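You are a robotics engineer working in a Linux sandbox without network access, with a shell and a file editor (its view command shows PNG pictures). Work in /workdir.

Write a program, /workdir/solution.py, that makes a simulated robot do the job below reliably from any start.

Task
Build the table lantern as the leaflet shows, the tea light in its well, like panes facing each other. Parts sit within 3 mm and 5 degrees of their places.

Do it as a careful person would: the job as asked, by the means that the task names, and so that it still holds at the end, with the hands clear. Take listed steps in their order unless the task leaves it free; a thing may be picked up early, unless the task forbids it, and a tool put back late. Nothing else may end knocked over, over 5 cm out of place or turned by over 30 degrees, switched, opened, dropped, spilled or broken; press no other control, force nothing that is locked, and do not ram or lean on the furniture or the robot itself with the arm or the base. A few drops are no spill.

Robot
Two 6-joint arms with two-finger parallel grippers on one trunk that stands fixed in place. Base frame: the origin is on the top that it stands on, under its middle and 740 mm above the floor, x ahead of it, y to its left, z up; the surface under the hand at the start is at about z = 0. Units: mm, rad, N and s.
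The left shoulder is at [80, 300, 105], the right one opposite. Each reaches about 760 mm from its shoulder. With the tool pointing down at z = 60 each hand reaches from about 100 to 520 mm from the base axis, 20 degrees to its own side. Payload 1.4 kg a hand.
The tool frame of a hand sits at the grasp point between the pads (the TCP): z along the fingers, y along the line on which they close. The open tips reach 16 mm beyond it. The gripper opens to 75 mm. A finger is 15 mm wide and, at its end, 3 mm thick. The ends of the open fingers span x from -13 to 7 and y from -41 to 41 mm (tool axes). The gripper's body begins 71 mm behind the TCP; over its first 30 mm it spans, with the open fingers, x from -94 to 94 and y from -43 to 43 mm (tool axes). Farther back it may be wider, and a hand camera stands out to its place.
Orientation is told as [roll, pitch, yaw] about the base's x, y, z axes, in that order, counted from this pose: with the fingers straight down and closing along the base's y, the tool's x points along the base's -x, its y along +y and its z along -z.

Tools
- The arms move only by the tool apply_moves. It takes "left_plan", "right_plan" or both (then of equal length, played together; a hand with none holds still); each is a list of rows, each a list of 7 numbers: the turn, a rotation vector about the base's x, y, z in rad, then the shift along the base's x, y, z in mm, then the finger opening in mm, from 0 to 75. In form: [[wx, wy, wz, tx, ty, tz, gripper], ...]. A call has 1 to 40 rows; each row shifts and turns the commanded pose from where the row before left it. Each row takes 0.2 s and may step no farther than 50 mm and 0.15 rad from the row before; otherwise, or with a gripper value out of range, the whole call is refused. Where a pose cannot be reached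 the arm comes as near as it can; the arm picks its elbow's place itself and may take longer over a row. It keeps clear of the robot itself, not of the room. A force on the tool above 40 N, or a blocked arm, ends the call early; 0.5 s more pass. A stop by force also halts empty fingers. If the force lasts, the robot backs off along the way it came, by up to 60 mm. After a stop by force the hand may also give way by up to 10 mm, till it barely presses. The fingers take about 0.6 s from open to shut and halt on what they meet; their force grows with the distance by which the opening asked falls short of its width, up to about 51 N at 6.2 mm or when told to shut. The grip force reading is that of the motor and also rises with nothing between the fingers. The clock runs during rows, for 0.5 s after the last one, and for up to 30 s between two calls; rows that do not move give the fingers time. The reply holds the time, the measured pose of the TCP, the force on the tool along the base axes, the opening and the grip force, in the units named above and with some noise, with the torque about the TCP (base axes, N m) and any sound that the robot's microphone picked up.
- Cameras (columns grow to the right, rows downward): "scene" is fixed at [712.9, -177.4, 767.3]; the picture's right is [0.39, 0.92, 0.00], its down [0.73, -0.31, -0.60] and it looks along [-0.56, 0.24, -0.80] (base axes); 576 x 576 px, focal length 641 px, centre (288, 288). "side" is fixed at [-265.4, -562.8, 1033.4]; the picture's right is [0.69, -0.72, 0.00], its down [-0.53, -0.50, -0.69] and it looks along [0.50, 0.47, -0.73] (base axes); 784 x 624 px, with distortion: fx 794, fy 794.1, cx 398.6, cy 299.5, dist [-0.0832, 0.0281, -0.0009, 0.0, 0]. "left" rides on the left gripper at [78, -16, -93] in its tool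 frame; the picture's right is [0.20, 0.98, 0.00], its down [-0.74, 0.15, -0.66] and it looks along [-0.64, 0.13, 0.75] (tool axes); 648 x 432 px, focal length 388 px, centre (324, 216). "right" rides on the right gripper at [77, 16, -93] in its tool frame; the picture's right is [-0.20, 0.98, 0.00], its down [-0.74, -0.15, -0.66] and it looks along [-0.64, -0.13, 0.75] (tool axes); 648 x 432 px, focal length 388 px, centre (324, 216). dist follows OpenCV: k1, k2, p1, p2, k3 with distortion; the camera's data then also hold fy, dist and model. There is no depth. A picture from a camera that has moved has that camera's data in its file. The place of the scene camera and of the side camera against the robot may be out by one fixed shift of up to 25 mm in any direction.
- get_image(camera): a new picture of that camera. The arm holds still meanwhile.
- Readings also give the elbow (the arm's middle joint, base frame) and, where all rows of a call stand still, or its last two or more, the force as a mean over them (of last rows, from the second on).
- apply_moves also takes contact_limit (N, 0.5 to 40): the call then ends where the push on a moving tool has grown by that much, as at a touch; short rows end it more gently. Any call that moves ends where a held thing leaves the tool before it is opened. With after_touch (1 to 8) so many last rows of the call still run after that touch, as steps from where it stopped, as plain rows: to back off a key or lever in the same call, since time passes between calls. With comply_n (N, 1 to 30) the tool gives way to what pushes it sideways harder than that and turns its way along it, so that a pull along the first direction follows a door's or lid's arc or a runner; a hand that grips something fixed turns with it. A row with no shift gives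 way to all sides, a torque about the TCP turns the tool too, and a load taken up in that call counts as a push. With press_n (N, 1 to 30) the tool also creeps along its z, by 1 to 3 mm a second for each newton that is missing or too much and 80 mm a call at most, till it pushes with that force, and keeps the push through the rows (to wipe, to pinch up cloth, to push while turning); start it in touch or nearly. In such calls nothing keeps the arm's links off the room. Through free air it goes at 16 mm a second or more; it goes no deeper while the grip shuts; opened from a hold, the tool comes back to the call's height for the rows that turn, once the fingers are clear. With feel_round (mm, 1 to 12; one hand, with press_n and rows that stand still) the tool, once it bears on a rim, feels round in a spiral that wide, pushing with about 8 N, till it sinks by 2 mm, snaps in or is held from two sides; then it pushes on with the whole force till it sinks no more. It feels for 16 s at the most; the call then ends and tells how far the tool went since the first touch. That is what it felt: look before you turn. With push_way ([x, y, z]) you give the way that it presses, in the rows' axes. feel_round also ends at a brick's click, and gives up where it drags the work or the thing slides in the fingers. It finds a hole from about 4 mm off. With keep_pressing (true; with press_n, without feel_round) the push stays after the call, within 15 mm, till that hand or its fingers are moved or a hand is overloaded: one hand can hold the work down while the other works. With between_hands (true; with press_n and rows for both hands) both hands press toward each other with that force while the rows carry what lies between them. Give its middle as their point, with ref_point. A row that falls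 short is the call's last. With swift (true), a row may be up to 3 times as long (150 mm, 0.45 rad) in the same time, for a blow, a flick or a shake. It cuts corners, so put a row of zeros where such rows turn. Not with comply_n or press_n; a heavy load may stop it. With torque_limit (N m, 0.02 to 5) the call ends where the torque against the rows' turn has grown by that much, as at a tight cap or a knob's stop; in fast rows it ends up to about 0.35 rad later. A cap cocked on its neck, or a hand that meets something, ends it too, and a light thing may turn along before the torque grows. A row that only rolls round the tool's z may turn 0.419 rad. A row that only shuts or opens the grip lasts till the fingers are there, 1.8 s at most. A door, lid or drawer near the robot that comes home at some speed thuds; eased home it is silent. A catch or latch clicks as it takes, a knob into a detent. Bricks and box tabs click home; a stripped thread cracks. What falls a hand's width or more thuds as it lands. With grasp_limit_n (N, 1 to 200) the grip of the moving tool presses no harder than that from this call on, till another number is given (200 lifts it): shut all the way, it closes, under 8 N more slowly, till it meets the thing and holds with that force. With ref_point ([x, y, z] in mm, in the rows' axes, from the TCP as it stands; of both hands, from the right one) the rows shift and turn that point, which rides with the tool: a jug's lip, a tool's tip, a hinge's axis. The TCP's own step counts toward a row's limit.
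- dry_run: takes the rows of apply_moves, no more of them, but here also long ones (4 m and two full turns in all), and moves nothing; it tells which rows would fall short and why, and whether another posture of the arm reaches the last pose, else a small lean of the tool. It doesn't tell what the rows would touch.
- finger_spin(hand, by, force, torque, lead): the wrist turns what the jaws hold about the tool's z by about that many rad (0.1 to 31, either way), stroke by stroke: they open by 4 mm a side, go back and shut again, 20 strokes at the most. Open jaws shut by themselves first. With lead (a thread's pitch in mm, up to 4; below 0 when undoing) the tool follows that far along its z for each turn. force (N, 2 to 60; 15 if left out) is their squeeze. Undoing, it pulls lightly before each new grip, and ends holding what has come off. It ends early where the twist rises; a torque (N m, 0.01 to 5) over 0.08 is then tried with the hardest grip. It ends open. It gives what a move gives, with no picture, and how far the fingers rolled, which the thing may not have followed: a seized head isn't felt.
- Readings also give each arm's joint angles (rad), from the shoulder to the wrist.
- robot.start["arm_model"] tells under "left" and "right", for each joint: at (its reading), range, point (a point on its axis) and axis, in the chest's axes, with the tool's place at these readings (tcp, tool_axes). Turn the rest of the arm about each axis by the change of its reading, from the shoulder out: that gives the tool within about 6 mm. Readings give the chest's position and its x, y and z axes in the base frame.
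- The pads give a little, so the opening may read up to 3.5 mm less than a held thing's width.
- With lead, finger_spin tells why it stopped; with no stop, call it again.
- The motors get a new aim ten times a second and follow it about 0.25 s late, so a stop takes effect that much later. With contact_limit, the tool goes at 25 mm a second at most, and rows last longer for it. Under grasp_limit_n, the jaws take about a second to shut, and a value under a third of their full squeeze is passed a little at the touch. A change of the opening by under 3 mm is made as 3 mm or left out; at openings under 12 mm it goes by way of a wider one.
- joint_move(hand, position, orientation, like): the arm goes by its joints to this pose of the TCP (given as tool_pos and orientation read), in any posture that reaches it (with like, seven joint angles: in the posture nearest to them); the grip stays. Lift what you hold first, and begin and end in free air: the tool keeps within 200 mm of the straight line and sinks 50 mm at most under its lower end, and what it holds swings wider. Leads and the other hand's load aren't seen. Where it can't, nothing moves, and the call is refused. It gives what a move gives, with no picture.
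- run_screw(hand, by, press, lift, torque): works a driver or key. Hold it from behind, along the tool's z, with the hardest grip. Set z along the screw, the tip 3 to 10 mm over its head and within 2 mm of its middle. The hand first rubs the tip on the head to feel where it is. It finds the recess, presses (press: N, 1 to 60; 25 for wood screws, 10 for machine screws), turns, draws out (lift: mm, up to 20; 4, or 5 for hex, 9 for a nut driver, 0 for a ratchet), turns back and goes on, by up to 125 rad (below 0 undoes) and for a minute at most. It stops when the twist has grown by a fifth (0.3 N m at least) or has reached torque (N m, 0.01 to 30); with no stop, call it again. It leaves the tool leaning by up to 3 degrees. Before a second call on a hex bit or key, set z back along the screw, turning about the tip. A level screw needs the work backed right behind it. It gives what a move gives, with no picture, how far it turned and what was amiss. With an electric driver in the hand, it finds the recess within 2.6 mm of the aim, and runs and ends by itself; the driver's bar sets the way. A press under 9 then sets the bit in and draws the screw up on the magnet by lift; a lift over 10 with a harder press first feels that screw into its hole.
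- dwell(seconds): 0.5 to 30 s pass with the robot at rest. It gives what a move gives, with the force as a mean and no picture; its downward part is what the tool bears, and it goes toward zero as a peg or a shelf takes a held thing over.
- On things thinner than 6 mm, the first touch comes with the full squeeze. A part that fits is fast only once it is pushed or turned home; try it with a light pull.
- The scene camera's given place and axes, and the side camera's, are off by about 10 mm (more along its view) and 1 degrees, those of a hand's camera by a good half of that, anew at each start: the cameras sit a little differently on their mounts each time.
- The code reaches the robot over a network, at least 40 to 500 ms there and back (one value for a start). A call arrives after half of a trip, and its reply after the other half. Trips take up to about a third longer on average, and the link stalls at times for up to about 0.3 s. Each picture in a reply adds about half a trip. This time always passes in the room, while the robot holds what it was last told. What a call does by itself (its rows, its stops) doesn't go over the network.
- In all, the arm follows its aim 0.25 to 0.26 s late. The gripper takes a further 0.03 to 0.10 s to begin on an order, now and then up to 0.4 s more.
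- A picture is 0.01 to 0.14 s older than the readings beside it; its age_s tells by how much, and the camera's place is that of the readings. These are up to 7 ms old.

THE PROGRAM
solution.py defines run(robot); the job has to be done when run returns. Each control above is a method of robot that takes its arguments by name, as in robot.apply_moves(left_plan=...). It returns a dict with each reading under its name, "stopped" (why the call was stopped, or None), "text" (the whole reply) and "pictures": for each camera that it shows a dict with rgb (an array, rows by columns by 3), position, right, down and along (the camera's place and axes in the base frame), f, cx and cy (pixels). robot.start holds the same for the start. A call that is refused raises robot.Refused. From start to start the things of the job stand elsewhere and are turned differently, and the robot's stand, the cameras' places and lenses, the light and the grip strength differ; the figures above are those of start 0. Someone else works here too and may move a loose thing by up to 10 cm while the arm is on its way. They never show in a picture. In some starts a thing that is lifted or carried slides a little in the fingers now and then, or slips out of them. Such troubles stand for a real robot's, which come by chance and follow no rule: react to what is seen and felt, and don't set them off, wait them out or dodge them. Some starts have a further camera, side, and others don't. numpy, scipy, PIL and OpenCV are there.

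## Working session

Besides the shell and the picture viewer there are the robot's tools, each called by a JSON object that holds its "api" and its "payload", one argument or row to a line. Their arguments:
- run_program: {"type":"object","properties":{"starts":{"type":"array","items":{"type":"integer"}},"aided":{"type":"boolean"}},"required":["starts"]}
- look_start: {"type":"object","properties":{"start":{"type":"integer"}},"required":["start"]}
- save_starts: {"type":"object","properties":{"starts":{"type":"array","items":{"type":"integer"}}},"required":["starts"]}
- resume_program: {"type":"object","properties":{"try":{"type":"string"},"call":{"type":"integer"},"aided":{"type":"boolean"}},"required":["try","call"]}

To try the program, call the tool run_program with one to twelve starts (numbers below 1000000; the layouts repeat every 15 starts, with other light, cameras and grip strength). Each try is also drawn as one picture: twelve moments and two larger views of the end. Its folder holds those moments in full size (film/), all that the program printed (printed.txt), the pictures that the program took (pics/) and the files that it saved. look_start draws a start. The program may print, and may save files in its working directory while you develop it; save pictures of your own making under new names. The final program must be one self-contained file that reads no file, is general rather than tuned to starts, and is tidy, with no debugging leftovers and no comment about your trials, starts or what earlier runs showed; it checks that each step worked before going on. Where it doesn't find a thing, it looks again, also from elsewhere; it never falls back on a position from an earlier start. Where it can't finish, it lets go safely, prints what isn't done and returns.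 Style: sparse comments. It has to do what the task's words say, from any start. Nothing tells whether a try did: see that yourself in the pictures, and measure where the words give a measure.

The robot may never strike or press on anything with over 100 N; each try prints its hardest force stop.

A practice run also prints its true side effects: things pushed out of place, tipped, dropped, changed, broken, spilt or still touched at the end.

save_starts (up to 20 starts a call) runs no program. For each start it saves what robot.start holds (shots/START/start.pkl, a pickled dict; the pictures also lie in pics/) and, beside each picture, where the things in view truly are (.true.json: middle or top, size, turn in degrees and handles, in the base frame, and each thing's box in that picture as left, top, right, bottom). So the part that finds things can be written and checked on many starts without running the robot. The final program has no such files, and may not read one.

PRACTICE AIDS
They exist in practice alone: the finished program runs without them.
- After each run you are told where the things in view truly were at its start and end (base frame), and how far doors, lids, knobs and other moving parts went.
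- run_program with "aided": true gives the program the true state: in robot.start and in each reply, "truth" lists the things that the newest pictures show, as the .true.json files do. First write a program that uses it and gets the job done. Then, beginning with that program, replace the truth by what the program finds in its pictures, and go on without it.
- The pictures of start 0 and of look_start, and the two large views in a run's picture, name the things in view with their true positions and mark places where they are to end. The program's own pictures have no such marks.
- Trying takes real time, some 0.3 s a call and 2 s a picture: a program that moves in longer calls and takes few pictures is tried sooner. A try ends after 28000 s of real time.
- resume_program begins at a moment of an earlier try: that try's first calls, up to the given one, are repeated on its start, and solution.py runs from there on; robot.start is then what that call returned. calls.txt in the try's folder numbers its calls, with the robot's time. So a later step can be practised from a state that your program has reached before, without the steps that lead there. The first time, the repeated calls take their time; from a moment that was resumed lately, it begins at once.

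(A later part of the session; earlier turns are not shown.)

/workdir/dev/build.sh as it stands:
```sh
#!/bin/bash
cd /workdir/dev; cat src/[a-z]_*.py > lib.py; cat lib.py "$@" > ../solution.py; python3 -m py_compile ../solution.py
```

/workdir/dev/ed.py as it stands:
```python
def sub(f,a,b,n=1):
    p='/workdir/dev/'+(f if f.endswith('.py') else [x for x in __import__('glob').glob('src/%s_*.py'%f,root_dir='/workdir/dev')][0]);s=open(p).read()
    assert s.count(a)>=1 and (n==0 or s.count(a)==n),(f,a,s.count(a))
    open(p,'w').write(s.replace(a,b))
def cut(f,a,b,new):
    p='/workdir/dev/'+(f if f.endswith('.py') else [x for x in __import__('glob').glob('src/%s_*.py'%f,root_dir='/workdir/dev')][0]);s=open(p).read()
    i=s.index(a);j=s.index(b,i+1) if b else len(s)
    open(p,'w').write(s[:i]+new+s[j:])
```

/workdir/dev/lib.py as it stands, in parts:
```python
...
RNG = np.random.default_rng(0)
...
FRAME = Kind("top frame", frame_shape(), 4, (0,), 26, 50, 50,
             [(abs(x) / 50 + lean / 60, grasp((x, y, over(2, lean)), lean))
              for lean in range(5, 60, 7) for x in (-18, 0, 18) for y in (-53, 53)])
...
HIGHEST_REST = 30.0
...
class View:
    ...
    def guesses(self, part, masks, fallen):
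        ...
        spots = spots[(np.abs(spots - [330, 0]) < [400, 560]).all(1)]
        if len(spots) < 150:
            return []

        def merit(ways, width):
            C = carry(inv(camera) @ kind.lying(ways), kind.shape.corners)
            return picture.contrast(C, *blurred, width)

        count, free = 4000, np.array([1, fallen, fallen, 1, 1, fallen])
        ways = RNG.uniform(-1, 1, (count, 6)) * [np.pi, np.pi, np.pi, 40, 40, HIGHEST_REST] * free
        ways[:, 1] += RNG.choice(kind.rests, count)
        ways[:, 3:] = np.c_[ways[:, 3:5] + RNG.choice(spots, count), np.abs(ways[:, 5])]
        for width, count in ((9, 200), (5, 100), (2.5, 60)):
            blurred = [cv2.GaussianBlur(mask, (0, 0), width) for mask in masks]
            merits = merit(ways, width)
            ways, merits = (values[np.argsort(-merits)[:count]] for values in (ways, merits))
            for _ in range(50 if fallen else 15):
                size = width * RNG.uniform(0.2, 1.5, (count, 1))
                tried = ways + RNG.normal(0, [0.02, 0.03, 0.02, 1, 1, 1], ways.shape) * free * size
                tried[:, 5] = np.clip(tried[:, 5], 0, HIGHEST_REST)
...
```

```bash
cd /workdir/dev; cat > /tmp/e.py <<'EOF'
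from ed import *
sub('h', """        count, free = 4000, np.array([1, fallen, fallen, 1, 1, fallen])
        ways = RNG.uniform(-1, 1, (count, 6)) * [np.pi, np.pi, np.pi, 40, 40, HIGHEST_REST] * free
""", """        count, free = 4000, np.array([1, fallen, fallen, 1, 1, fallen])
        tip = 1.2 if kind is FRAME else np.pi  # The frame looks the same upside down.
        ways = RNG.uniform(-1, 1, (count, 6)) * [np.pi, tip, np.pi, 40, 40, HIGHEST_REST] * free
""")
EOF
PYTHONPATH=. python3 /tmp/e.py; ./build.sh debug.py p9.py; mkdir -p /tmp/pics; for d in ../runs/052_*; do mv $d/pics /tmp/pics/$(basename $d); done
```

```text
(no output)
```

{"api": "run_program", "payload": {
  "starts": [128,120,121,122,123,124,125,126],
  "aided": true
}}

```text
start 128: the program ran to its end; ended at 720 s after 566 calls; force stops 0; side effects: none; picture: runs/053_start128/film.png
truly, at the start (base frame, mm): lantern base middle [356.0, -6.0, 10.0], turned -102.0 degrees; grooved post middle [350.0, 223.0, 77.0], turned -98.0 degrees; grooved post middle [341.0, 159.0, 77.0], turned -98.0 degrees; grooved post middle [404.0, 150.0, 77.0], turned -98.0 degrees; grooved post middle [413.0, 214.0, 77.0], turned -98.0 degrees; star pane middle [370.0, -149.0, 64.0], turned -3.0 degrees; heart pane middle [367.0, -194.0, 64.0], turned -2.0 degrees; star pane middle [365.0, -239.0, 64.0], turned -2.0 degrees; heart pane middle [363.0, -284.0, 64.0], turned -2.0 degrees; battery tea light middle [176.0, -10.0, 19.0], turned -68.0 degrees; top frame middle [141.0, 132.0, 8.0], turned -113.0 degrees; lantern roof middle [157.0, -147.0, 28.0], turned -92.0 degrees; pane holder middle [366.0, -216.0, 12.0], turned -92.0 degrees; post holder middle [377.0, 186.0,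 11.0], turned -98.0 degrees; leaflet middle [582.0, 29.0, 133.0], turned -83.0 degrees
truly, at the end (base frame, mm): lantern base middle [356.0, -6.0, 10.0], turned -102.0 degrees; grooved post middle [396.0, -67.0, 75.0], turned -101.0 degrees; grooved post middle [418.0, 35.0, 75.0], turned -101.0 degrees; grooved post middle [316.0, 56.0, 75.0], turned -101.0 degrees; grooved post middle [294.0, -46.0, 75.0], turned -102.0 degrees; star pane middle [346.0, -57.0, 74.0], turned -12.0 degrees; heart pane middle [306.0, 5.0, 74.0], turned 78.0 degrees; star pane middle [366.0, 45.0, 74.0], turned -12.0 degrees; heart pane middle [407.0, -16.0, 74.0], turned 78.0 degrees; battery tea light middle [357.0, -6.0, 34.0], turned -75.0 degrees; top frame middle [356.0, -6.0, 138.0], turned 168.0 degrees; lantern roof middle [355.0, -6.0, 166.0], turned -102.0 degrees; pane holder middle [366.0, -216.0, 12.0], turned -92.0 degrees; post holder middle [377.0, 187.0, 11.0], turned -98.0 degrees
The lantern is built.
rt 806

start 120: the program ran to its end; ended at 975 s after 610 calls; force stops 0; side effects: none; picture: runs/053_start120/film.png
truly, at the start (base frame, mm): lantern base middle [350.0, -18.0, 10.0], turned -121.0 degrees; grooved post middle [365.0, 222.0, 77.0], turned -77.0 degrees; grooved post middle [379.0, 159.0, 77.0], turned -77.0 degrees; grooved post middle [441.0, 173.0, 77.0], turned -77.0 degrees; grooved post middle [427.0, 236.0, 77.0], turned -77.0 degrees; star pane middle [404.0, -169.0, 64.0], turned -11.0 degrees; heart pane middle [395.0, -213.0, 64.0], turned -11.0 degrees; star pane middle [386.0, -257.0, 64.0], turned -11.0 degrees; heart pane middle [378.0, -302.0, 64.0], turned -11.0 degrees; battery tea light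 middle [211.0, -5.0, 19.0], turned -97.0 degrees; top frame middle [232.0, 208.0, 8.0], turned -104.0 degrees; lantern roof middle [202.0, -226.0, 28.0], turned -89.0 degrees; post holder middle [403.0, 198.0, 11.0], turned -77.0 degrees; pane holder middle [391.0, -235.0, 12.0], turned -101.0 degrees; leaflet middle [591.0, 22.0, 133.0], turned -89.0 degrees
truly, at the end (base frame, mm): lantern base middle [350.0, -18.0, 10.0], turned -121.0 degrees; grooved post middle [367.0, -89.0, 75.0], turned -122.0 degrees; grooved post middle [421.0, -1.0, 75.0], turned -121.0 degrees; grooved post middle [333.0, 54.0, 75.0], turned -121.0 degrees; grooved post middle [279.0, -35.0, 75.0], turned -120.0 degrees; star pane middle [306.0, 10.0, 74.0], turned 58.0 degrees; heart pane middle [323.0, -61.0, 74.0], turned 149.0 degrees; star pane middle [395.0, -45.0, 74.0], turned 58.0 degrees; heart pane middle [376.0, 27.0, 74.0], turned 148.0 degrees; battery tea light middle [350.0, -18.0, 34.0], turned -78.0 degrees; top frame middle [350.0, -18.0, 138.0], turned -122.0 degrees; lantern roof middle [350.0, -17.0, 166.0], turned -121.0 degrees; pane holder middle [391.0, -235.0, 12.0], turned -102.0 degrees; post holder middle [403.0, 198.0, 11.0], turned -77.0 degrees
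The lantern is built.
rt 1009

start 121: the program ran to its end; ended at 832 s after 594 calls; force stops 0; side effects: none; picture: runs/053_start121/film.png
truly, at the start (base frame, mm): lantern base middle [319.0, 12.0, 10.0], turned -120.0 degrees; grooved post middle [368.0, 243.0, 77.0], turned -96.0 degrees; grooved post middle [362.0, 180.0, 77.0], turned -96.0 degrees; grooved post middle [425.0, 173.0, 77.0], turned -96.0 degrees; grooved post middle [432.0, 237.0, 77.0], turned -96.0 degrees; star pane middle [408.0, -182.0, 64.0], turned 0.0 degrees; heart pane middle [408.0, -227.0, 64.0], turned 0.0 degrees; star pane middle [408.0, -272.0, 64.0], turned 0.0 degrees; heart pane middle [408.0, -318.0, 64.0], turned 0.0 degrees; battery tea light middle [177.0, -3.0, 19.0], turned -111.0 degrees; top frame middle [105.0, 122.0, 8.0], turned -95.0 degrees; lantern roof middle [128.0, -120.0, 28.0], turned -83.0 degrees; pane holder middle [408.0, -250.0, 12.0], turned -90.0 degrees; post holder middle [397.0, 208.0, 11.0], turned -96.0 degrees; leaflet middle [605.0, 2.0, 133.0], turned -92.0 degrees
truly, at the end (base frame, mm): lantern base middle [319.0, 12.0, 10.0], turned -120.0 degrees; grooved post middle [337.0, -60.0, 75.0], turned -120.0 degrees; grooved post middle [390.0, 31.0, 75.0], turned -121.0 degrees; grooved post middle [300.0, 83.0, 75.0], turned -120.0 degrees; grooved post middle [247.0, -7.0, 75.0], turned -120.0 degrees; star pane middle [292.0, -34.0, 74.0], turned 150.0 degrees; heart pane middle [273.0, 38.0, 74.0], turned 60.0 degrees; star pane middle [345.0, 57.0, 74.0], turned 150.0 degrees; heart pane middle [363.0, -15.0, 74.0], turned 60.0 degrees; battery tea light middle [319.0, 12.0, 34.0], turned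 -167.0 degrees; top frame middle [318.0, 12.0, 138.0], turned -120.0 degrees; lantern roof middle [318.0, 12.0, 166.0], turned -30.0 degrees; pane holder middle [407.0, -250.0, 12.0], turned -90.0 degrees; post holder middle [397.0, 208.0, 11.0], turned -96.0 degrees
The lantern is built.
rt 890

start 122: the program ran to its end; ended at 906 s after 639 calls; force stops 0; side effects: none; picture: runs/053_start122/film.png
truly, at the start (base frame, mm): lantern base middle [332.0, 10.0, 10.0], turned -68.0 degrees; grooved post middle [364.0, 260.0, 77.0], turned -88.0 degrees; grooved post middle [366.0, 196.0, 77.0], turned -88.0 degrees; grooved post middle [430.0, 198.0, 77.0], turned -88.0 degrees; grooved post middle [428.0, 262.0, 77.0], turned -88.0 degrees; star pane middle [413.0, -167.0, 64.0], turned -9.0 degrees; heart pane middle [406.0, -211.0, 64.0], turned -9.0 degrees; star pane middle [398.0, -256.0, 64.0], turned -9.0 degrees; heart pane middle [391.0, -300.0, 64.0], turned -9.0 degrees; battery tea light middle [199.0, -18.0, 19.0], turned -90.0 degrees; top frame middle [106.0, 122.0, 8.0], turned -96.0 degrees; lantern roof middle [188.0, -180.0, 28.0], turned -60.0 degrees; post holder middle [397.0, 229.0, 11.0], turned -88.0 degrees; pane holder middle [402.0, -234.0, 12.0], turned -99.0 degrees; leaflet middle [607.0, -17.0, 133.0], turned -93.0 degrees
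truly, at the end (base frame, mm): lantern base middle [332.0, 10.0, 10.0], turned -68.0 degrees; grooved post middle [399.0, -19.0, 75.0], turned -158.0 degrees; grooved post middle [303.0, -58.0, 75.0], turned -158.0 degrees; grooved post middle [264.0, 39.0, 75.0], turned -157.0 degrees; grooved post middle [361.0, 78.0, 75.0], turned -159.0 degrees; star pane middle [284.0, -9.0, 74.0], turned 111.0 degrees; heart pane middle [351.0, -38.0, 74.0], turned 22.0 degrees; star pane middle [380.0, 29.0, 74.0], turned 112.0 degrees; heart pane middle [312.0, 59.0, 74.0], turned 22.0 degrees; battery tea light middle [332.0, 10.0, 34.0], turned -104.0 degrees; top frame middle [332.0, 10.0, 138.0], turned 112.0 degrees; lantern roof middle [331.0, 10.0, 166.0], turned -68.0 degrees; pane holder middle [402.0, -234.0, 12.0], turned -99.0 degrees; post holder middle [397.0, 229.0, 11.0], turned -88.0 degrees
Setback: something isn't where it was.
The lantern is built.
rt 959

start 123: the program ran to its end; ended at 828 s after 616 calls; force stops 0; side effects: none; picture: runs/053_start123/film.png
truly, at the start (base frame, mm): lantern base middle [329.0, 26.0, 10.0], turned -87.0 degrees; grooved post middle [356.0, 239.0, 77.0], turned -82.0 degrees; grooved post middle [365.0, 175.0, 77.0], turned -82.0 degrees; grooved post middle [428.0, 184.0, 77.0], turned -82.0 degrees; grooved post middle [419.0, 248.0, 77.0], turned -82.0 degrees; star pane middle [391.0, -113.0, 64.0], turned -1.0 degrees; heart pane middle [390.0, -158.0, 64.0], turned -1.0 degrees; star pane middle [389.0, -203.0, 64.0], turned -1.0 degrees; heart pane middle [388.0, -248.0, 64.0], turned -1.0 degrees; battery tea light middle [161.0, 7.0, 19.0], turned -81.0 degrees; top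 frame middle [158.0, 144.0, 8.0], turned -99.0 degrees; lantern roof middle [103.0, -115.0, 28.0], turned -98.0 degrees; pane holder middle [390.0, -180.0, 12.0], turned -91.0 degrees; post holder middle [392.0, 212.0, 11.0], turned -82.0 degrees; leaflet middle [610.0, 102.0, 133.0], turned -92.0 degrees
truly, at the end (base frame, mm): lantern base middle [329.0, 26.0, 10.0], turned -87.0 degrees; grooved post middle [383.0, -23.0, 75.0], turned -177.0 degrees; grooved post middle [280.0, -29.0, 75.0], turned -177.0 degrees; grooved post middle [274.0, 75.0, 75.0], turned -85.0 degrees; grooved post middle [378.0, 81.0, 75.0], turned -87.0 degrees; star pane middle [331.0, -25.0, 74.0], turned 3.0 degrees; heart pane middle [278.0, 24.0, 74.0], turned 93.0 degrees; star pane middle [326.0, 79.0, 74.0], turned 3.0 degrees; heart pane middle [381.0, 29.0, 74.0], turned 93.0 degrees; battery tea light middle [329.0, 26.0, 34.0], turned -82.0 degrees; top frame middle [329.0, 26.0, 138.0], turned -177.0 degrees; lantern roof middle [328.0, 26.0, 166.0], turned -87.0 degrees; post holder middle [392.0, 212.0, 11.0], turned -82.0 degrees; pane holder middle [389.0, -180.0, 12.0], turned -91.0 degrees; leaflet middle [610.0, 102.0, 133.0], turned -92.0 degrees
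The lantern is built.
rt 886

start 124: the program ran to its end; ended at 890 s after 616 calls; force stops 0; side effects: none; picture: runs/053_start124/film.png
truly, at the start (base frame, mm): lantern base middle [380.0, -17.0, 10.0], turned -88.0 degrees; grooved post middle [415.0, 210.0, 77.0], turned -84.0 degrees; grooved post middle [421.0, 146.0, 77.0], turned -84.0 degrees; grooved post middle [485.0, 152.0, 77.0], turned -84.0 degrees; grooved post middle [478.0, 216.0, 77.0], turned -84.0 degrees; star pane middle [456.0, -130.0, 64.0], turned -2.0 degrees; heart pane middle [455.0, -175.0, 64.0], turned -2.0 degrees; star pane middle [453.0, -220.0, 64.0], turned -2.0 degrees; heart pane middle [452.0, -265.0, 64.0], turned -2.0 degrees; battery tea light middle [267.0, -127.0, 19.0], turned -99.0 degrees; top frame middle [273.0, 209.0, 8.0], turned -91.0 degrees; lantern roof middle [145.0, -134.0, 28.0], turned -125.0 degrees; pane holder middle [454.0, -198.0, 12.0], turned -92.0 degrees; post holder middle [450.0, 181.0, 11.0], turned -84.0 degrees; leaflet middle [640.0, 115.0, 133.0], turned -91.0 degrees
truly, at the end (base frame, mm): lantern base middle [380.0, -17.0, 10.0], turned -88.0 degrees; grooved post middle [434.0, -68.0, 75.0], turned -178.0 degrees; grooved post middle [330.0, -71.0, 75.0], turned -178.0 degrees; grooved post middle [327.0, 33.0, 75.0], turned -88.0 degrees; grooved post middle [431.0, 36.0, 75.0], turned -88.0 degrees; star pane middle [382.0, -69.0, 74.0], turned 2.0 degrees; heart pane middle [328.0, -19.0, 74.0], turned 92.0 degrees; star pane middle [378.0, 34.0, 74.0], turned 2.0 degrees; heart pane middle [432.0, -16.0, 74.0], turned 92.0 degrees; top frame middle [380.0, -17.0, 138.0], turned 2.0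 degrees; lantern roof middle [380.0, -16.0, 166.0], turned -88.0 degrees; pane holder middle [453.0, -199.0, 12.0], turned -91.0 degrees; post holder middle [450.0, 181.0, 11.0], turned -84.0 degrees; leaflet middle [640.0, 115.0, 133.0], turned -91.0 degrees
Setback: something isn't where it was.
The lantern is built.
rt 929

start 125: the program ran to its end; ended at 992 s after 722 calls; force stops 0; side effects: none; picture: runs/053_start125/film.png
truly, at the start (base frame, mm): lantern base middle [306.0, -4.0, 10.0], turned -73.0 degrees; grooved post middle [334.0, 226.0, 77.0], turned -84.0 degrees; grooved post middle [341.0, 162.0, 77.0], turned -84.0 degrees; grooved post middle [405.0, 169.0, 77.0], turned -84.0 degrees; grooved post middle [398.0, 233.0, 77.0], turned -84.0 degrees; star pane middle [385.0, -159.0, 64.0], turned -1.0 degrees; heart pane middle [385.0, -204.0, 64.0], turned -1.0 degrees; star pane middle [384.0, -245.0, 64.0], turned 0.0 degrees; heart pane middle [384.0, -294.0, 64.0], turned 0.0 degrees; battery tea light middle [241.0, -133.0, 19.0], turned -125.0 degrees; top frame middle [187.0, 173.0, 8.0], turned -91.0 degrees; lantern roof middle [125.0, -138.0, 28.0], turned -97.0 degrees; pane holder middle [384.0, -226.0, 12.0], turned -90.0 degrees; post holder middle [370.0, 197.0, 11.0], turned -84.0 degrees; leaflet middle [582.0, -13.0, 133.0], turned -87.0 degrees
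truly, at the end (base frame, mm): lantern base middle [307.0, -4.0, 10.0], turned -73.0 degrees; grooved post middle [372.0, -39.0, 75.0], turned -163.0 degrees; grooved post middle [272.0, -68.0, 75.0], turned -165.0 degrees; grooved post middle [242.0, 31.0, 75.0], turned -163.0 degrees; grooved post middle [342.0, 61.0, 75.0], turned -163.0 degrees; star pane middle [258.0, -18.0, 74.0], turned 107.0 degrees; heart pane middle [322.0, -54.0, 74.0], turned 16.0 degrees; star pane middle [357.0, 11.0, 74.0], turned 106.0 degrees; heart pane middle [292.0, 46.0, 74.0], turned 16.0 degrees; battery tea light middle [307.0, -4.0, 34.0], turned -120.0 degrees; top frame middle [307.0, -4.0, 138.0], turned -73.0 degrees; lantern roof middle [307.0, -3.0, 166.0], turned -163.0 degrees; pane holder middle [384.0, -226.0, 12.0], turned -90.0 degrees; post holder middle [369.0, 198.0, 11.0], turned -84.0 degrees
Setback: something isn't where it was.
Setback: the star pane can't be seated as it is held.
Setback: the roof needs a better hold.
The lantern is built.
rt 1046

start 126: the program ran to its end; ended at 1121 s after 611 calls; force stops 0; side effects: none; picture: runs/053_start126/film.png
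truly, at the start (base frame, mm): lantern base middle [314.0, -5.0, 10.0], turned -99.0 degrees; grooved post middle [384.0, 247.0, 77.0], turned -80.0 degrees; grooved post middle [395.0, 184.0, 77.0], turned -80.0 degrees; grooved post middle [458.0, 196.0, 77.0], turned -80.0 degrees; grooved post middle [447.0, 259.0, 77.0], turned -80.0 degrees; star pane middle [407.0, -147.0, 64.0], turned 1.0 degrees; heart pane middle [408.0, -193.0, 64.0], turned 1.0 degrees; star pane middle [408.0, -238.0, 64.0], turned 1.0 degrees; heart pane middle [409.0, -282.0, 64.0], turned 1.0 degrees; battery tea light middle [157.0, 48.0, 19.0], turned -89.0 degrees; top frame middle [244.0, 182.0, 8.0], turned -110.0 degrees; lantern roof middle [198.0, -206.0, 28.0], turned -70.0 degrees; pane holder middle [408.0, -212.0, 12.0], turned -89.0 degrees; post holder middle [421.0, 221.0, 11.0], turned -80.0 degrees; leaflet middle [590.0, -95.0, 133.0], turned -92.0 degrees
truly, at the end (base frame, mm): lantern base middle [314.0, -5.0, 10.0], turned -99.0 degrees; grooved post middle [357.0, -65.0, 75.0], turned -99.0 degrees; grooved post middle [374.0, 38.0, 75.0], turned -99.0 degrees; grooved post middle [271.0, 55.0, 75.0], turned 171.0 degrees; grooved post middle [255.0, -48.0, 75.0], turned 171.0 degrees; star pane middle [263.0, 3.0, 74.0], turned 81.0 degrees; heart pane middle [306.0, -57.0, 74.0], turned -9.0 degrees; star pane middle [365.0, -14.0, 74.0], turned 80.0 degrees; heart pane middle [322.0, 46.0, 74.0], turned -9.0 degrees; battery tea light middle [315.0, -5.0, 34.0], turned -109.0 degrees; top frame middle [314.0, -5.0, 138.0], turned 81.0 degrees; lantern roof middle [314.0, -4.0, 166.0], turned -99.0 degrees; pane holder middle [408.0, -212.0, 12.0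], turned -89.0 degrees; post holder middle [421.0, 222.0, 11.0], turned -80.0 degrees; leaflet middle [590.0, -95.0, 133.0], turned -92.0 degrees
Setback: something isn't where it was.
The lantern is built.
rt 1113
```

```bash
cd /workdir; for d in runs/053_*; do mv $d/pics /tmp/pics/$(basename $d); echo == $d; grep -E "DROPPED|POSE (top|roof)" $d/log.txt | cut -c1-150; done
```

```text
== runs/053_start120
[474 747s] DROPPED top frame 6 [261. 139. 167.]
[481 763s] POSE top frame [244. 174.   8.] tilt 0 TRUE [('top frame', [244.0, 177.0, 8.0], -75.0, 0)]
[540 854s] DROPPED roof 7 [ 295. -123.  223.]
[547 870s] POSE roof [ 283. -147.   33.] tilt 9 TRUE [('lantern r', [283.0, -144.0, 35.0], -69.0, 9)]
[563 897s] DROPPED roof 6 [ 324. -197.  194.]
[569 910s] POSE roof [ 241. -256.   28.] tilt 0 TRUE [('lantern r', [243.0, -252.0, 28.0], -80.0, 0)]
== runs/053_start121
[481 662s] DROPPED top frame 6 [134. 137.  70.]
[489 684s] POSE top frame [117. 116.   8.] tilt 0 TRUE [('top frame', [116.0, 117.0, 8.0], -96.0, 0)]
[506 707s] DROPPED top frame 12 [220.  94. 182.]
[512 723s] POSE top frame [180. 116.   8.] tilt 0 TRUE [('top frame', [179.0, 116.0, 8.0], -95.0, 0)]
== runs/053_start122
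[479 656s] DROPPED top frame 5 [198. 130. 204.]
[486 672s] POSE top frame [155. 127.   8.] tilt 0 TRUE [('top frame', [152.0, 126.0, 8.0], -111.0, 0)]
[503 703s] DROPPED top frame 6 [181. 103. 176.]
[509 717s] POSE top frame [168. 109.   6.] tilt 0 TRUE [('top frame', [164.0, 106.0, 8.0], -125.0, 0)]
[567 799s] DROPPED roof 7 [274. -78. 221.]
[574 814s] POSE roof [ 235. -117.   28.] tilt 0 TRUE [('lantern r', [234.0, -116.0, 28.0], -64.0, 0)]
[590 838s] DROPPED roof 8 [152. -18. 161.]
[596 847s] POSE roof [143. -79.  28.] tilt 0 TRUE [('lantern r', [142.0, -80.0, 28.0], -8.0, 0)]
== runs/053_start123
[465 594s] DROPPED top frame 14 [232. 126. 179.]
[471 603s] POSE top frame [220. 159.   8.] tilt 0 TRUE [('top frame', [226.0, 160.0, 8.0], -132.0, 0)]
[485 629s] DROPPED top frame 13 [158. 101. 145.]
[491 641s] POSE top frame [148. 114.   7.] tilt 1 TRUE [('top frame', [155.0, 116.0, 8.0], -134.0, 0)]
[545 718s] DROPPED roof 6 [ 171. -116.  148.]
[552 734s] POSE roof [ 127. -120.   28.] tilt 0 TRUE [('lantern r', [131.0, -119.0, 28.0], -86.0, 0)]
[568 758s] DROPPED roof 13 [ 223. -107.  215.]
[574 772s] POSE roof [ 190. -158.   28.] tilt 0 TRUE [('lantern r', [194.0, -158.0, 28.0], -39.0, 0)]
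== runs/053_start124
[432 604s] DROPPED top frame 5 [319. 156. 144.]
[438 612s] POSE top frame [293. 184.   8.] tilt 0 TRUE [('top frame', [303.0, 181.0, 8.0], -88.0, 0)]
[447 628s] POSE top frame [262. 251.   8.] tilt 0 TRUE [('top frame', [274.0, 249.0, 8.0], -88.0, 0)]
[461 650s] DROPPED top frame 14 [381.  87. 211.]
[474 683s] POSE top frame [265. 122.   8.] tilt 0 TRUE [('top frame', [274.0, 119.0, 8.0], -65.0, 0)]
[538 770s] DROPPED roof 9 [181. -53. 153.]
[545 783s] POSE roof [150. -62.  28.] tilt 0 TRUE [('lantern r', [155.0, -63.0, 28.0], -136.0, 0)]
[562 813s] DROPPED roof 6 [ 198. -109.  185.]
[568 828s] POSE roof [177. -86.  28.] tilt 0 TRUE [('lantern r', [182.0, -87.0, 28.0], -125.0, 0)]
== runs/053_start125
[505 655s] DROPPED top frame 11 [276. 104. 188.]
[511 664s] POSE top frame [252. 148.   9.] tilt 2 TRUE [('top frame', [251.0, 150.0, 21.0], -125.0, 8)]
[521 693s] POSE top frame [248. 149.  19.] tilt 7 TRUE [('top frame', [251.0, 150.0, 21.0], -125.0, 8)]
[537 720s] DROPPED top frame 6 [296. 210. 173.]
[543 731s] POSE top frame [269. 198.  21.] tilt 11 TRUE [('top frame', [273.0, 200.0, 23.0], -98.0, 11)]
[594 800s] DROPPED roof 5 [ 170. -119.  210.]
[601 816s] POSE roof [ 152. -135.   28.] tilt 0 TRUE [('lantern r', [156.0, -133.0, 28.0], -118.0, 0)]
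[618 846s] DROPPED roof 15 [229. -31. 224.]
[624 855s] POSE roof [170. -38.  33.] tilt 6 TRUE [('lantern r', [174.0, -36.0, 33.0], -103.0, 6)]
[678 935s] POSE roof [170. -37.  32.] tilt 5 TRUE [('lantern r', [174.0, -35.0, 33.0], -103.0, 6)]
== runs/053_start126
[447 805s] DROPPED top frame 13 [342.  72. 207.]
[453 817s] POSE top frame [344. 155.  20.] tilt 11 TRUE [('top frame', [345.0, 155.0, 22.0], -49.0, 12)]
[472 859s] DROPPED top frame 8 [360.  71. 201.]
[478 877s] POSE top frame [326. 110.  10.] tilt 1 TRUE [('top frame', [330.0, 122.0, 29.0], -9.0, 1)]
[481 882s] POSE top frame [327. 119.  24.] tilt 0 TRUE [('top frame', [330.0, 122.0, 29.0], -9.0, 1)]
[536 979s] DROPPED roof 8 [ 318. -158.  192.]
[542 990s] POSE roof [ 286. -216.   33.] tilt 8 TRUE [('lantern r', [290.0, -216.0, 35.0], -66.0, 9)]
[557 1020s] DROPPED roof 7 [ 353. -159.  215.]
[563 1032s] POSE roof [ 282. -190.   33.] tilt 9 TRUE [('lantern r', [287.0, -191.0, 34.0], -92.0, 10)]
== runs/053_start128
[493 618s] DROPPED roof 10 [286. -81. 217.]
[500 632s] POSE roof [ 212. -126.   28.] tilt 0 TRUE [('lantern r', [215.0, -127.0, 28.0], -59.0, 0)]
[516 654s] DROPPED roof 5 [ 206. -101.  185.]
[522 663s] POSE roof [ 199. -106.   28.] tilt 0 TRUE [('lantern r', [202.0, -109.0, 28.0], -95.0, 0)]
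```

```bash
cd /workdir/dev; cat src/d_match.py src/f_arm.py
```

```text
# ---------------------------------------------------------------- pictures

TABLE_COLOUR = np.array([100, 115, 84], np.float32)


def likeness(colours, stuff, pale=0.0):
    """How much each colour looks like a material, from 0 to 1; pale allows for shade and gloss."""
    r, g, b = np.moveaxis(np.asarray(colours, np.float32) + 5, -1, 0)
    warm, deep = np.log(r / g), np.log(g / b)
    if stuff == "table":
        return ramp(-warm, 0.0, 0.08) * ramp(deep, 0.0, 0.1)
    if stuff == "wood":
        return ramp(warm + pale, 0.03, 0.14) * ramp(deep + pale, 0.12, 0.26)
    if stuff == "birch":
        return likeness(colours, "wood", pale) * ramp(3 * pale - warm, -0.31, -0.25)
    if stuff == "yellow":
        return ramp(warm + pale, 0.03, 0.14) * ramp(deep + 7 * pale, 0.6, 0.85)
    if stuff == "red":
        return ramp(warm - deep + 2 * pale, 0.05, 0.25) * ramp(warm + 1.5 * pale, 0.15, 0.3)
    if stuff == "blue":
        return ramp(1.5 * pale - deep, 0.05, 0.2) * ramp(1.5 * pale - warm, 0.05, 0.2)
    if stuff == "white":
        return ramp(warm + pale / 3, -0.08, 0.0) * ramp(-deep, -0.5, -0.36) * ramp(g, 50, 85)
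    return ramp(-np.abs(deep - warm), -0.36, -0.2) * ramp(-g, -150, -110) * ramp(-warm, -0.36, -0.26)


def sample(image, uv):
    flat = uv.reshape(len(uv), -1, 2).astype(np.float32)
    values = cv2.remap(image, flat, None, cv2.INTER_LINEAR, borderMode=cv2.BORDER_REPLICATE)
    return values.reshape(uv.shape[:-1] + image.shape[2:])


class Picture:
    def __init__(self, data):
        self.f = data["f"]
        self.centre = np.array([data["cx"], data["cy"]]) - 0.5
        axes = np.array([data["right"], data["down"], data["along"]]).T
        self.told = pose(Rotation.from_matrix(axes).as_matrix(), data["position"])
        self.rgb = cv2.GaussianBlur(np.asarray(data["rgb"], np.float32), (0, 0), 0.6)
        self.size = np.array(self.rgb.shape[1::-1])

    def spots(self, camera, pixels, height=0.0):
        """Where the rays through the pixels come down to a height."""
        rays = np.c_[(pixels - self.centre) / self.f, np.ones(len(pixels))] @ camera[:3, :3].T
        return camera[:2, 3] + rays[:, :2] * (camera[2, 3] - height) / np.maximum(-rays[:, 2:], 0.01)

    def table_colours(self):
        """Samples of the table top around the kit, from the part of the picture above the fingers."""
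        pixels = np.mgrid[:self.size[0]:12, :int(0.4 * self.size[1]):12].reshape(2, -1).T
        columns, rows = pixels[(np.abs(self.spots(self.told, pixels) - [260, 0]) < [240, 560]).all(1)].T
        colours = self.rgb[rows, columns]
        r, g, b = colours.T
        return colours[(r < 1.02 * g) & (b < 0.9 * g) & (g > 40)]

    def project(self, P):
        return self.f * P[..., :2] / np.maximum(P[..., 2:], 1.0) + self.centre

    def shows(self, P, border=3):
        uv = self.project(P)
        return (P[..., 2] > 15) & (uv > border).all(-1) & (uv < self.size - 1 - border).all(-1)

    def contrast(self, C, inside, outside, width):
        """For sets of points: how much of their outline has the one mask within and the other without."""
        uv = self.project(C)
        hull = np.take_along_axis(uv, (uv @ circle(1, 0, 12)[:, :2].T).argmax(1)[..., None], 1)[:, :, None]
        side = np.roll(hull, -1, 1) - hull
        length = norm(side, axis=3) + 1e-6
        on, out = hull + side * np.linspace(0.1, 0.9, 5)[:, None], side[..., ::-1] * [width, -width] / length[..., None]
        return (sample(inside, on - out) * sample(outside, on + out) * length).mean(2).sum(1) / length.sum((1, 2))


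class Stretches:
    """The visible edges of a shape at a pose in the camera's axes, cut into short stretches."""

    def __init__(self, picture, shape, T, blockers, step=12.0):
        eye = inv(T)[:3, 3]
        E = shape.edges
        to_eye = eye - (E[:, :3] + E[:, 3:6]) / 2
        facing = np.einsum("nkj,nj->kn", E[:, 6:12].reshape(-1, 2, 3), to_eye) / norm(to_eye, axis=1)
        (first, second), frontal = facing > 0, facing[0] > 0.3
        glancing = (facing.max(0) < 0.18) & (E[:, 12] == CREASE)
        use = np.flatnonzero(np.choose(E[:, 12].astype(int), [first | second, frontal, first ^ second, frontal]))
        way = E[use, 3:6] - E[use, :3]
        pixels = norm(np.cross(way, to_eye[use]), axis=1) / (to_eye[use] ** 2).sum(1) * picture.f
        counts = np.clip(np.round(pixels / step), 1, 24).astype(int)
        index, parts = np.repeat(use, counts), np.repeat(counts, counts)
        order = np.arange(len(index)) - np.repeat(np.cumsum(counts) - counts, counts)
        way = np.repeat(way, counts, 0) / parts[:, None]
        P = E[index, :3] + way * (order[:, None] + 0.5)
        C = apply(T, P)
        along = picture.project(apply(T, P + way / 2)) - picture.project(apply(T, P - way / 2))
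        length = norm(along, axis=1)
        keep = np.flatnonzero(picture.shows(C, 5) & (length > 2.5))
        keep = keep[~shape.hides(eye, P[keep], -0.12)]
        for other, U, grow in blockers:
            keep = keep[~other.hides(inv(U)[:3, 3], apply(inv(U), C[keep]), grow)]
        uv = picture.project(C)
        along /= np.maximum(length, 1e-6)[:, None]
        out = np.c_[-along[:, 1], along[:, 0]] * np.where(first[index], 1, -1)[:, None]
        kind = np.where((first ^ second)[index] & (E[index, 12] != RIM), OUTLINE, E[index, 12])

        # A crease right beside another edge can't be told from it.
        gap = uv[keep][None] - uv[keep][:, None]
        beside = ((np.abs((gap * out[keep][:, None]).sum(2)) < 3.5) & (norm(gap, axis=2) < step)
                  & (np.abs(along[keep] @ along[keep].T) > 0.98) & (index[keep][None] != index[keep][:, None]))
        keep = keep[~(beside.any(1) & (kind[keep] == CREASE))]

        self.picture = picture
        self.P, self.uv, self.along, self.out = P[keep], uv[keep], along[keep], out[keep]
        self.length, self.kind, self.index = length[keep], kind[keep], index[keep]
        self.stuff = E[self.index, 13].astype(int)
        faint = (self.kind == CREASE) | glancing[self.index]
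        self.worth = np.sqrt(np.minimum(self.length / step, 1)) * np.where(faint, 0.4, 1.0)

    def slopes(self, T):
        """Offsets of the stretches along their normals at pose T, and how they change with a nudge."""
        C = apply(T, self.P)
        across = np.c_[self.out, -(self.out * C[:, :2]).sum(1) / C[:, 2]] * (self.picture.f / C[:, 2:])
        across = across @ T[:3, :3]
        return ((self.picture.project(C) - self.uv) * self.out).sum(1), np.c_[np.cross(self.P, across), across]

    def search(self, reach, most=6):
        """The likeliest colour steps on each normal: their offsets and weights."""
        span = int(reach.max()) + 4
        offsets = np.arange(-span, span + 1.0)
        sideways = np.linspace(-0.33, 0.33, 5) * np.minimum(self.length, 14)[:, None]
        uv = (self.uv[:, None, None] + self.out[:, None, None] * offsets[:, None, None]
              + (self.along[:, None] * sideways[..., None])[:, None])
        profile = sample(self.picture.rgb, uv).mean(2)
        change = profile[:, 2:] - profile[:, :-2]
        steep = norm(change, axis=2)
        before, mid, after = steep[:, 1:-3], steep[:, 2:-2], steep[:, 3:-1]
        inner, outer = (profile[:, :-6] + profile[:, 1:-5] * 3) / 4, (profile[:, 6:] + profile[:, 5:-1] * 3) / 4
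        contrast = mid / (norm(profile[:, 3:-3], axis=2) + 40)
        weight = contrast ** 2 / (contrast ** 2 + 0.05 ** 2) * (0.7 + 0.3 * ramp(contrast, 0.05, 0.25))
        inside, outside = np.zeros_like(weight), np.zeros_like(weight)
        kind = self.kind[:, None]
        for s in np.unique(self.stuff):
            rows = self.stuff == s
            inside[rows] = likeness(inner[rows], STUFFS[s], 0.1)
            outside[rows] = likeness(outer[rows], STUFFS[s], 0.1 * (kind[rows] == CREASE))
        darker = change[:, 2:-2].sum(2) < 0
        weight *= (0.1 + 0.9 * inside) * np.select(
            [kind == RIM, kind == CREASE, kind == PRINT],
            [darker * (1 - 0.7 * likeness(outer, "table") * ramp(outer[..., 1], 60, 90)), 0.1 + 0.9 * outside,
             change[:, 2:-2, 2] > 0], 1 - 0.3 * outside)
        weight *= (mid >= before) & (mid > after) & (np.abs(offsets[3:-3]) <= reach[:, None])
        where = offsets[3:-3] + np.clip((after - before) / np.maximum(2 * (2 * mid - before - after), 1e-6), -0.5, 0.5)
        best = np.argsort(-weight, axis=1)[:, :most]
        self.found, self.weight = np.take_along_axis(where, best, 1), np.take_along_axis(weight, best, 1)

    def pull(self, offsets, width):
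        """For given offsets: how well each stretch is borne out, and the way to its colour step."""
        miss = self.found - offsets[..., None]
        fit = self.weight * np.exp(-0.5 * (miss / width) ** 2)
        best = fit.argmax(-1)[..., None]
        return np.take_along_axis(fit, best, -1)[..., 0], np.take_along_axis(miss, best, -1)[..., 0]


class Match:
    """The pose of a shape in a picture, near a guess with a given covariance."""

    def __init__(self, picture, shape, guess, cov, blockers=(), tries=240):
        self.T, self.support, self.share, self.size = guess, 0.0, 0.0, 0.0
        self.guess, self.stiff = guess, np.linalg.inv(cov)
        for stage in range(4):
            edges = Stretches(picture, shape, self.T, blockers)
            self.size = edges.worth.sum()
            if len(edges.P) < 6:
                self.support = self.share = 0.0
                return
            J = edges.slopes(self.T)[1]
            sigma = np.sqrt(np.einsum("ni,ij,nj->n", J, cov, J))
            edges.search(np.clip(3 * sigma + 3, 4, (45, 12, 4, 4)[stage]), 6 if stage < 2 else 3)
            before = self.T
            if stage < 2:
                self.T = self.T @ nudge(self.best_draw(edges, J, cov, tries // (1 + stage)))
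            self.settle(edges)
            if stage and np.abs(J @ between(before, self.T)).max() < 1:
                break

    def score(self):
        return self.support - 0.35 * self.size

    def surprise(self):
        way = between(self.T, self.guess)
        return way @ self.stiff @ way

    def best_draw(self, edges, J, cov, tries):
        """Draws poses that each meet a few colour steps exactly and keeps the best supported one."""
        home = between(self.T, self.guess)
        x, S = np.tile(home, (tries, 1)), np.tile(cov, (tries, 1, 1))
        odds = edges.weight[:, 0] * edges.worth / np.sqrt(np.bincount(edges.index)[edges.index]) + 1e-9
        for i in RNG.choice(len(J), (12, tries), p=odds / odds.sum()):
            gain = np.einsum("hij,hj->hi", S, J[i])
            var = (gain * J[i]).sum(1) + 0.5
            miss = edges.found[i] - (J[i] * x).sum(1)[:, None]
            chance = np.cumsum(edges.weight[i] ** 2 * np.exp(-0.4 * miss ** 2 / var[:, None]), 1)
            pick = (chance < (RNG.random(tries) * (chance[:, -1] + 0.03))[:, None]).sum(1)
            gain *= (pick < miss.shape[1])[:, None]
            x += gain * (miss[np.arange(tries), pick % miss.shape[1]] / var)[:, None]
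            S -= gain[:, :, None] * gain[:, None] / var[:, None, None]
        x[0] = 0

        def merit(x, width):
            return edges.pull(x @ J.T, width)[0] @ edges.worth - 0.3 * (((x - home) @ self.stiff) * (x - home)).sum(1)

        x = x[np.argsort(-merit(x, 1.8))[:16]]
        for width in (2.5, 1.8, 1.2, 1.0):
            fit, miss = edges.pull(x @ J.T, width)
            fit = fit * edges.worth * 2
            A = (J.T * fit[:, None]) @ J + self.stiff
            x += np.linalg.solve(A, ((fit * miss) @ J - (x - home) @ self.stiff)[..., None])[..., 0]
        return x[merit(x, 0.9).argmax()]

    def settle(self, edges):
        # Stretches of one edge share their error, so a long edge counts less than its length.
        trust = edges.worth / (0.3 ** 2 + 0.15 ** 2 * np.bincount(edges.index)[edges.index])
        for width in (1.3, 1.0, 0.8, 0.8):
            offsets, J = edges.slopes(self.T)
            fit, miss = edges.pull(offsets, width)
            self.info = (J.T * fit * trust) @ J
            drive = (fit * trust * miss) @ J
            step = np.linalg.solve(self.info + self.stiff, drive + self.stiff @ between(self.T, self.guess))
            self.T, self.drive = self.T @ nudge(step), drive - self.info @ step
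        self.edges, self.fit, self.miss = edges, fit, miss
        self.support = fit @ edges.worth
        self.share = self.support / self.size


# ---------------------------------------------------------------- arms

def read_pose(reply, side):
    return pose(Rotation.from_euler("xyz", reply[side + "_orientation"]).as_matrix() @ DOWN, reply[side + "_tool_pos"])


class Chain:
    """The nominal kinematics of an arm."""

    AXES = (2, 1, 1, 1, 0, 2)

    def __init__(self, model, chest):
        points, axes = np.array(model["point"])[JOINTS] + chest, np.array(model["axis"])[JOINTS]
        tool = pose(Rotation.from_matrix(np.transpose(model["tool_axes"])).as_matrix(), np.add(model["tcp"], chest))
        wrist = points[5] + axes[5] * ((points[4] - points[5]) @ axes[5])
        self.foot = np.r_[points[0, :2], 0]
        self.lengths = norm([points[2] - points[1], points[3] - points[2], wrist - points[3]], axis=1)
        self.shoulder = np.array([norm(points[1, :2] - points[0, :2]), 0, points[1, 2]])
        self.links = [self.foot, self.shoulder, *np.outer(self.lengths, UP), np.zeros(3)]
        self.reach = -apply(inv(tool), wrist)
        q = self.solve(tool)
        signs = np.sign([F[:3, k] @ axis for F, k, axis in zip(self.frames(q), self.AXES, axes)])
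        room = (np.array(model["range"])[JOINTS] - np.array(model["at"])[JOINTS, None]) * signs[:, None]
        self.low, self.high = q + room.min(1), q + room.max(1)

    def frames(self, q):
        """The poses of the six links and the tool, for any stack of joint angles."""
        T, out = np.eye(4), []
        for j, k in enumerate(self.AXES):
            S = np.broadcast_to(place(*self.links[j]), q.shape[:-1] + (4, 4)).copy()
            a, b = (k + 1) % 3, (k + 2) % 3
            S[..., a, a] = S[..., b, b] = np.cos(q[..., j])
            S[..., b, a] = np.sin(q[..., j])
            S[..., a, b] = -S[..., b, a]
            T = T @ S
            out.append(T)
        return out + [T @ place(*self.reach)]

    def tool(self, q):
        return self.frames(q)[-1]

    def solve(self, T):
        upper, fore, drop = self.lengths
        x, y, z = np.moveaxis(T[..., :3, 3] - T[..., :3, :3] @ self.reach - self.foot, -1, 0)
        turn = np.arctan2(y, x)
        c, s = np.cos(turn)[..., None], np.sin(turn)[..., None]
        ahead, across = c * T[..., 0, :3] + s * T[..., 1, :3], c * T[..., 1, :3] - s * T[..., 0, :3]
        pitch = np.arctan2(ahead[..., 2], T[..., 2, 2]) % (2 * np.pi)
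        r, z = np.hypot(x, y) - self.shoulder[0] - drop * np.sin(pitch), z - self.shoulder[2] - drop * np.cos(pitch)
        elbow = np.arccos(np.clip((r * r + z * z - upper ** 2 - fore ** 2) / (2 * upper * fore), -1, 1))
        lift = np.arctan2(r, z) - np.arctan2(fore * np.sin(elbow), upper + fore * np.cos(elbow))
        return np.stack([turn, lift, elbow, pitch - lift - elbow, -np.arcsin(np.clip(across[..., 2], -1, 1)),
                         np.arctan2(across[..., 0], across[..., 1])], -1)

    def room(self, q):
        """The angle left to the nearest joint limit or singular posture."""
        limits = np.minimum(q - self.low, self.high - q).min(-1)
        return np.minimum(limits, np.minimum(0.4 * (q[..., 2] - 0.25), 0.7 * (1.35 - np.abs(q[..., 4]))))

    def jacobian(self, q):
        *links, T = self.frames(q)
        axes = np.array([F[:3, k] for F, k in zip(links, self.AXES)])
        levers = T[:3, 3] - np.array([F[:3, 3] for F in links])
        return np.vstack([(axes @ T[:3, :3]).T, (np.cross(axes, levers) @ T[:3, :3]).T])


# Per joint, in degrees: zero error, gain error, sag and play; their usual size and their spread.
JOINT_ERROR = np.array([[0] * 6, [0] * 6, [0, 0.3, 0.4, 2.9, 0, 0], [0.14, 0.04, 0.02, 0.02, 0.1, 0.04]])
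JOINT_DOUBT = np.array([[0.7, 0.7, 0.7, 2.8, 2.8, 2.8], [0.2] * 6, [0.01, 0.2, 0.3, 2, 0.01, 0.01], [0.05] * 6])
STICK = np.array([4, 9, 4, 4, 5, 5]) * 1e-3
LEVER = np.array([400, 400, 330, 240, 200, 170.0])
WOBBLE = spread(0.12, 0.5)
OPEN = 75.0
LINK_BALLS = [np.array(balls, float) for balls in (
    [(0, 0, 35, 50), (20, 0, 105, 48)],
    [(0, 0, z, 40) for z in np.linspace(60, 264, 5)],
    [(58 * t - 58, 0, 14 + 238 * t, 38) for t in np.linspace(0, 0.8, 5)],
    [(0, 0, 0, 48), (0, 0, 74, 44), (-65, 0, 74, 42), (-50, 0, 30, 40)])]


def stride(way):
    """About how far the hand travels for a change of the joint angles."""
    return norm(way * LEVER, axis=-1)


def carry(F, balls):
    """Balls (centre, radius) that ride on a pose, or on a stack of poses."""
    centres = balls[:, :3] @ np.swapaxes(F[..., :3, :3], -1, -2) + F[..., None, :3, 3]
    return np.concatenate([centres, balls[:, 3:] + 0 * centres[..., :1]], -1)


def apart(first, second):
    return (cdist(first[:, :3], second[:, :3]) - first[:, 3:] - second[:, 3]).min()


class Arm:
    """An arm with its errors: where the hand truly is for the joint angles that the motors read."""

    def __init__(self, robot, belief, side):
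        self.robot, self.side = robot, side
        self.chain = Chain(robot.start["arm_model"][side], robot.start["chest position"])
        self.command = read_pose(robot.start, side)
        self.q = self.first_q = self.chain.solve(self.command)
        self.play = np.zeros(6)
        self.gap = self.opening = float(np.clip(robot.start[side + "_finger_gap"], 0, OPEN))
        self.stand = Body(belief, None, place(*self.chain.foot), spread((0.5, 0.9, 0.8), (13, 8, 5)))
        self.joints = Unknown(belief, JOINT_ERROR.ravel() * DEG, np.diag((JOINT_DOUBT.ravel() * DEG) ** 2))
        self.hand = Body(belief, Body(belief, self, place(z=-1), spread(0.3, 1.2)), place(), WOBBLE)
        self.plate = np.array([[*self.chain.foot + (0, y, 10), 58] for y in (-100, -50, 50, 100)])
        self.lens = Picture(robot.start["pictures"][side])
        self.greens = TABLE_COLOUR[None]
        self.mount = inv(self.command) @ self.lens.told
        self.camera = Body(belief, self.hand, self.mount, spread(0.5, (4, 4, 7)))

    def terms(self, q):
        moments = np.zeros_like(q)
        weights = np.sin(np.cumsum(q[..., 1:4], -1)) * [1.22, 0.69, 0.165]
        moments[..., 3:0:-1] = np.cumsum(weights[..., ::-1], -1)
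        return np.stack(np.broadcast_arrays(1.0, q - self.first_q, moments, -self.play), -2)

    def bias(self, q):
        return (self.terms(q) * self.joints.value.reshape(4, 6)).sum(-2)

    def origin(self):
        return self.stand.pose() @ place(*-self.chain.foot)

    def tip(self):
        return self.hand.parent.offset.value @ self.hand.offset.value

    def pose(self):
        return self.origin() @ self.chain.tool(self.q + self.bias(self.q))

    def slope(self):
        H = adjoint(inv(self.pose()) @ self.stand.pose()) @ self.stand.slope()
        J = self.chain.jacobian(self.q + self.bias(self.q))
        H[:, self.joints.span] = np.hstack([J * term for term in self.terms(self.q)])
        return H

    def solve(self, T):
        """The readings at which the hand truly has this pose."""
        true = self.chain.solve(inv(self.origin()) @ T @ inv(self.tip()))
        return true - self.bias(true - self.bias(true))

    def posture(self, q):
        """The balls that fill the links, and the pose of the hand."""
        origin = self.origin()
        frames = [origin @ F for F in self.chain.frames(q + self.bias(q))]
        return np.concatenate([carry(F, b) for F, b in zip(frames, LINK_BALLS)], -2), frames[-1] @ self.tip()

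    def gripper(self, gap):
        return hand_balls(round(gap), tuple(self.mount[:3, 3]))

    def sense(self, reading, aims=()):
        """Takes in a new reading; the aims on the way tell on which side of its play each joint lies."""
        travelled = 0.0
        for aim, slack in [(aim, 2 * STICK) for aim in aims] + [(self.chain.solve(reading), 0)]:
            way = np.clip(self.q, aim - slack, aim + slack) - self.q
            self.q, self.play = self.q + way, np.clip(self.play + way / 0.002, -1, 1)
            travelled += stride(way)
        self.unsettle(np.exp(-travelled / 120))

    def unsettle(self, keep):
        self.hand.offset.value = nudge(between(place(), self.hand.offset.value) * keep)
        self.hand.offset.fade(keep, WOBBLE)

    def picture(self):
        picture = Picture(self.robot.get_image(camera=self.side)["pictures"][self.side])
        if len(self.greens) == 1:
            self.mount = inv(read_pose(self.robot.dwell(seconds=0.5), self.side)) @ picture.told
        self.sense(picture.told @ inv(self.mount))
        # The table top serves as the reference that takes out this camera's colour cast.
        self.greens = np.vstack([self.greens, picture.table_colours()])
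        picture.rgb *= TABLE_COLOUR / np.median(self.greens, 0)
        return picture

    def send(self, aims, **options):
        """Commands these joint angles in turn."""
        rows = []
        for T in self.chain.tool(np.clip(aims, self.chain.low + 0.002, self.chain.high - 0.002)):
            turn, shift = rotvec(T[:3, :3] @ self.command[:3, :3].T), (T - self.command)[:3, 3]
            count = int(max(norm(turn) / 0.14, norm(shift) / 45)) + 1
            rows += [np.r_[turn / count, shift / count, self.opening].round(6).tolist()] * count
            self.command = T
        for first in range(0, len(rows), 40):
            try:
                reply = self.robot.apply_moves(**{self.side + "_plan": rows[first:first + 40]}, **options)
            except self.robot.Refused as refusal:
                reply = {**self.robot.dwell(seconds=0.5), "stopped": f"refused, {refusal}"}
            reading, self.gap = read_pose(reply, self.side), reply[self.side + "_finger_gap"]
            trouble = reply["stopped"] or next((key for key in reply if "out of reach" in key), None)
            if trouble:
                self.sense(reading)
                self.command = reading
                raise Failed(f"the {self.side} arm stopped: {trouble}")
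        self.sense(reading, aims)

    def lead(self):
        return self.chain.solve(self.command) - self.q

    def true_up(self):
        """In free air a joint trails its command by its friction. More than that is an error in the record of it."""
        excess = self.lead() - self.play * STICK
        self.command = self.chain.tool(self.q + self.lead() - excess * (1 if np.abs(excess).max() > 0.05 else 0.15))

    def fingers(self, opening, **options):
        if opening != self.opening:
            self.opening = opening
            self.send([self.q + self.lead()] * 2, **options)

    def relax(self):
        """Takes the lead out of the command, so that the hand neither pushes nor creeps."""
        self.send([self.q + np.clip(self.lead(), -STICK, STICK) / 4])

    def line(self, start, goal, step):
        way = between(start, goal)
        rows = int(np.ceil(max(norm(way[3:]), 250 * norm(way[:3]), 0.01) / step))
        return self.solve(np.array([start @ nudge(way * t) for t in np.linspace(0, 1, rows + 1)]))

    def glide(self, goal, step=6.0):
        """Moves the hand straight to a pose, each joint led by its friction. That also bounds the push."""
        path = self.line(self.hand.pose(), goal, step)
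        if self.chain.room(path[1:]).min() < min(-0.01, self.chain.room(self.q) - 0.01):
            raise Failed(f"the {self.side} arm can't reach that far")
        way = np.diff(path, axis=0)
        sign, lead = np.sign(way), self.lead()
        ahead = sign * np.clip(sign * lead, 0.7 * STICK, 2.5 * STICK)
        self.send(path[1:] + np.where(np.abs(way) * len(way) > 6e-4, ahead, np.clip(lead, -STICK, STICK) / 2))
```

```bash
cd /workdir/dev; ./build.sh; rm -rf src_054; cp -r src src_054; cp ../solution.py final_054.py; awk 'length>120' ../solution.py | wc -l; wc -l ../solution.py; grep -nE "open\(|pickle|truth|log\(|import " ../solution.py; grep -n "print(" ../solution.py; grep -n "#" ../solution.py | cut -c1-150
```

```text
0
1880 ../solution.py
6:import contextlib
7:import functools
8:import itertools
10:import cv2
11:import numpy as np
12:from scipy.linalg import block_diag
13:from scipy.spatial import ConvexHull
14:from scipy.spatial.distance import cdist
15:from scipy.spatial.transform import Rotation
422:    warm, deep = np.log(r / g), np.log(g / b)
1851:                print(f"Setback: {trouble}.")
1871:        print("Not in place: " + ", ".join(left) if left else "The lantern is built.")
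1879:        print(f"Giving up: {trouble}.")
33:# ---------------------------------------------------------------- poses
105:# ---------------------------------------------------------------- shapes
199:# ---------------------------------------------------------------- the kit, in mm
342:# A deep hold is the safer one, as long as the pane's corner stays clear of the gripper's body.
364:# ---------------------------------------------------------------- the gripper, in tool axes
414:# ---------------------------------------------------------------- pictures
515:        # A crease right beside another edge can't be told from it.
630:        # Stretches of one edge share their error, so a long edge counts less than its length.
644:# ---------------------------------------------------------------- the estimate
664:        # A pose's error is counted in its own axes, so the covariance has to turn against them.
800:# ---------------------------------------------------------------- arms
866:# Per joint, in degrees: zero error, gain error, sag and play; their usual size and their spread.
970:        # The table top serves as the reference that takes out this camera's colour cast.
1029:# ---------------------------------------------------------------- free space
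1127:# ---------------------------------------------------------------- seeing
1254:        tip = 1.2 if kind is FRAME else np.pi  # The frame looks the same upside down.
1316:# ---------------------------------------------------------------- the work table
1357:        # The robot keeps its arms apart by their readings, which are off.
1363:        # The leaflet stands behind the kit and slopes away.
1483:# ---------------------------------------------------------------- planning holds
1569:# ---------------------------------------------------------------- building
1639:        # The pads square and centre the part between them.
1856:                # A part that keeps failing may not lie as it seemed to.
```

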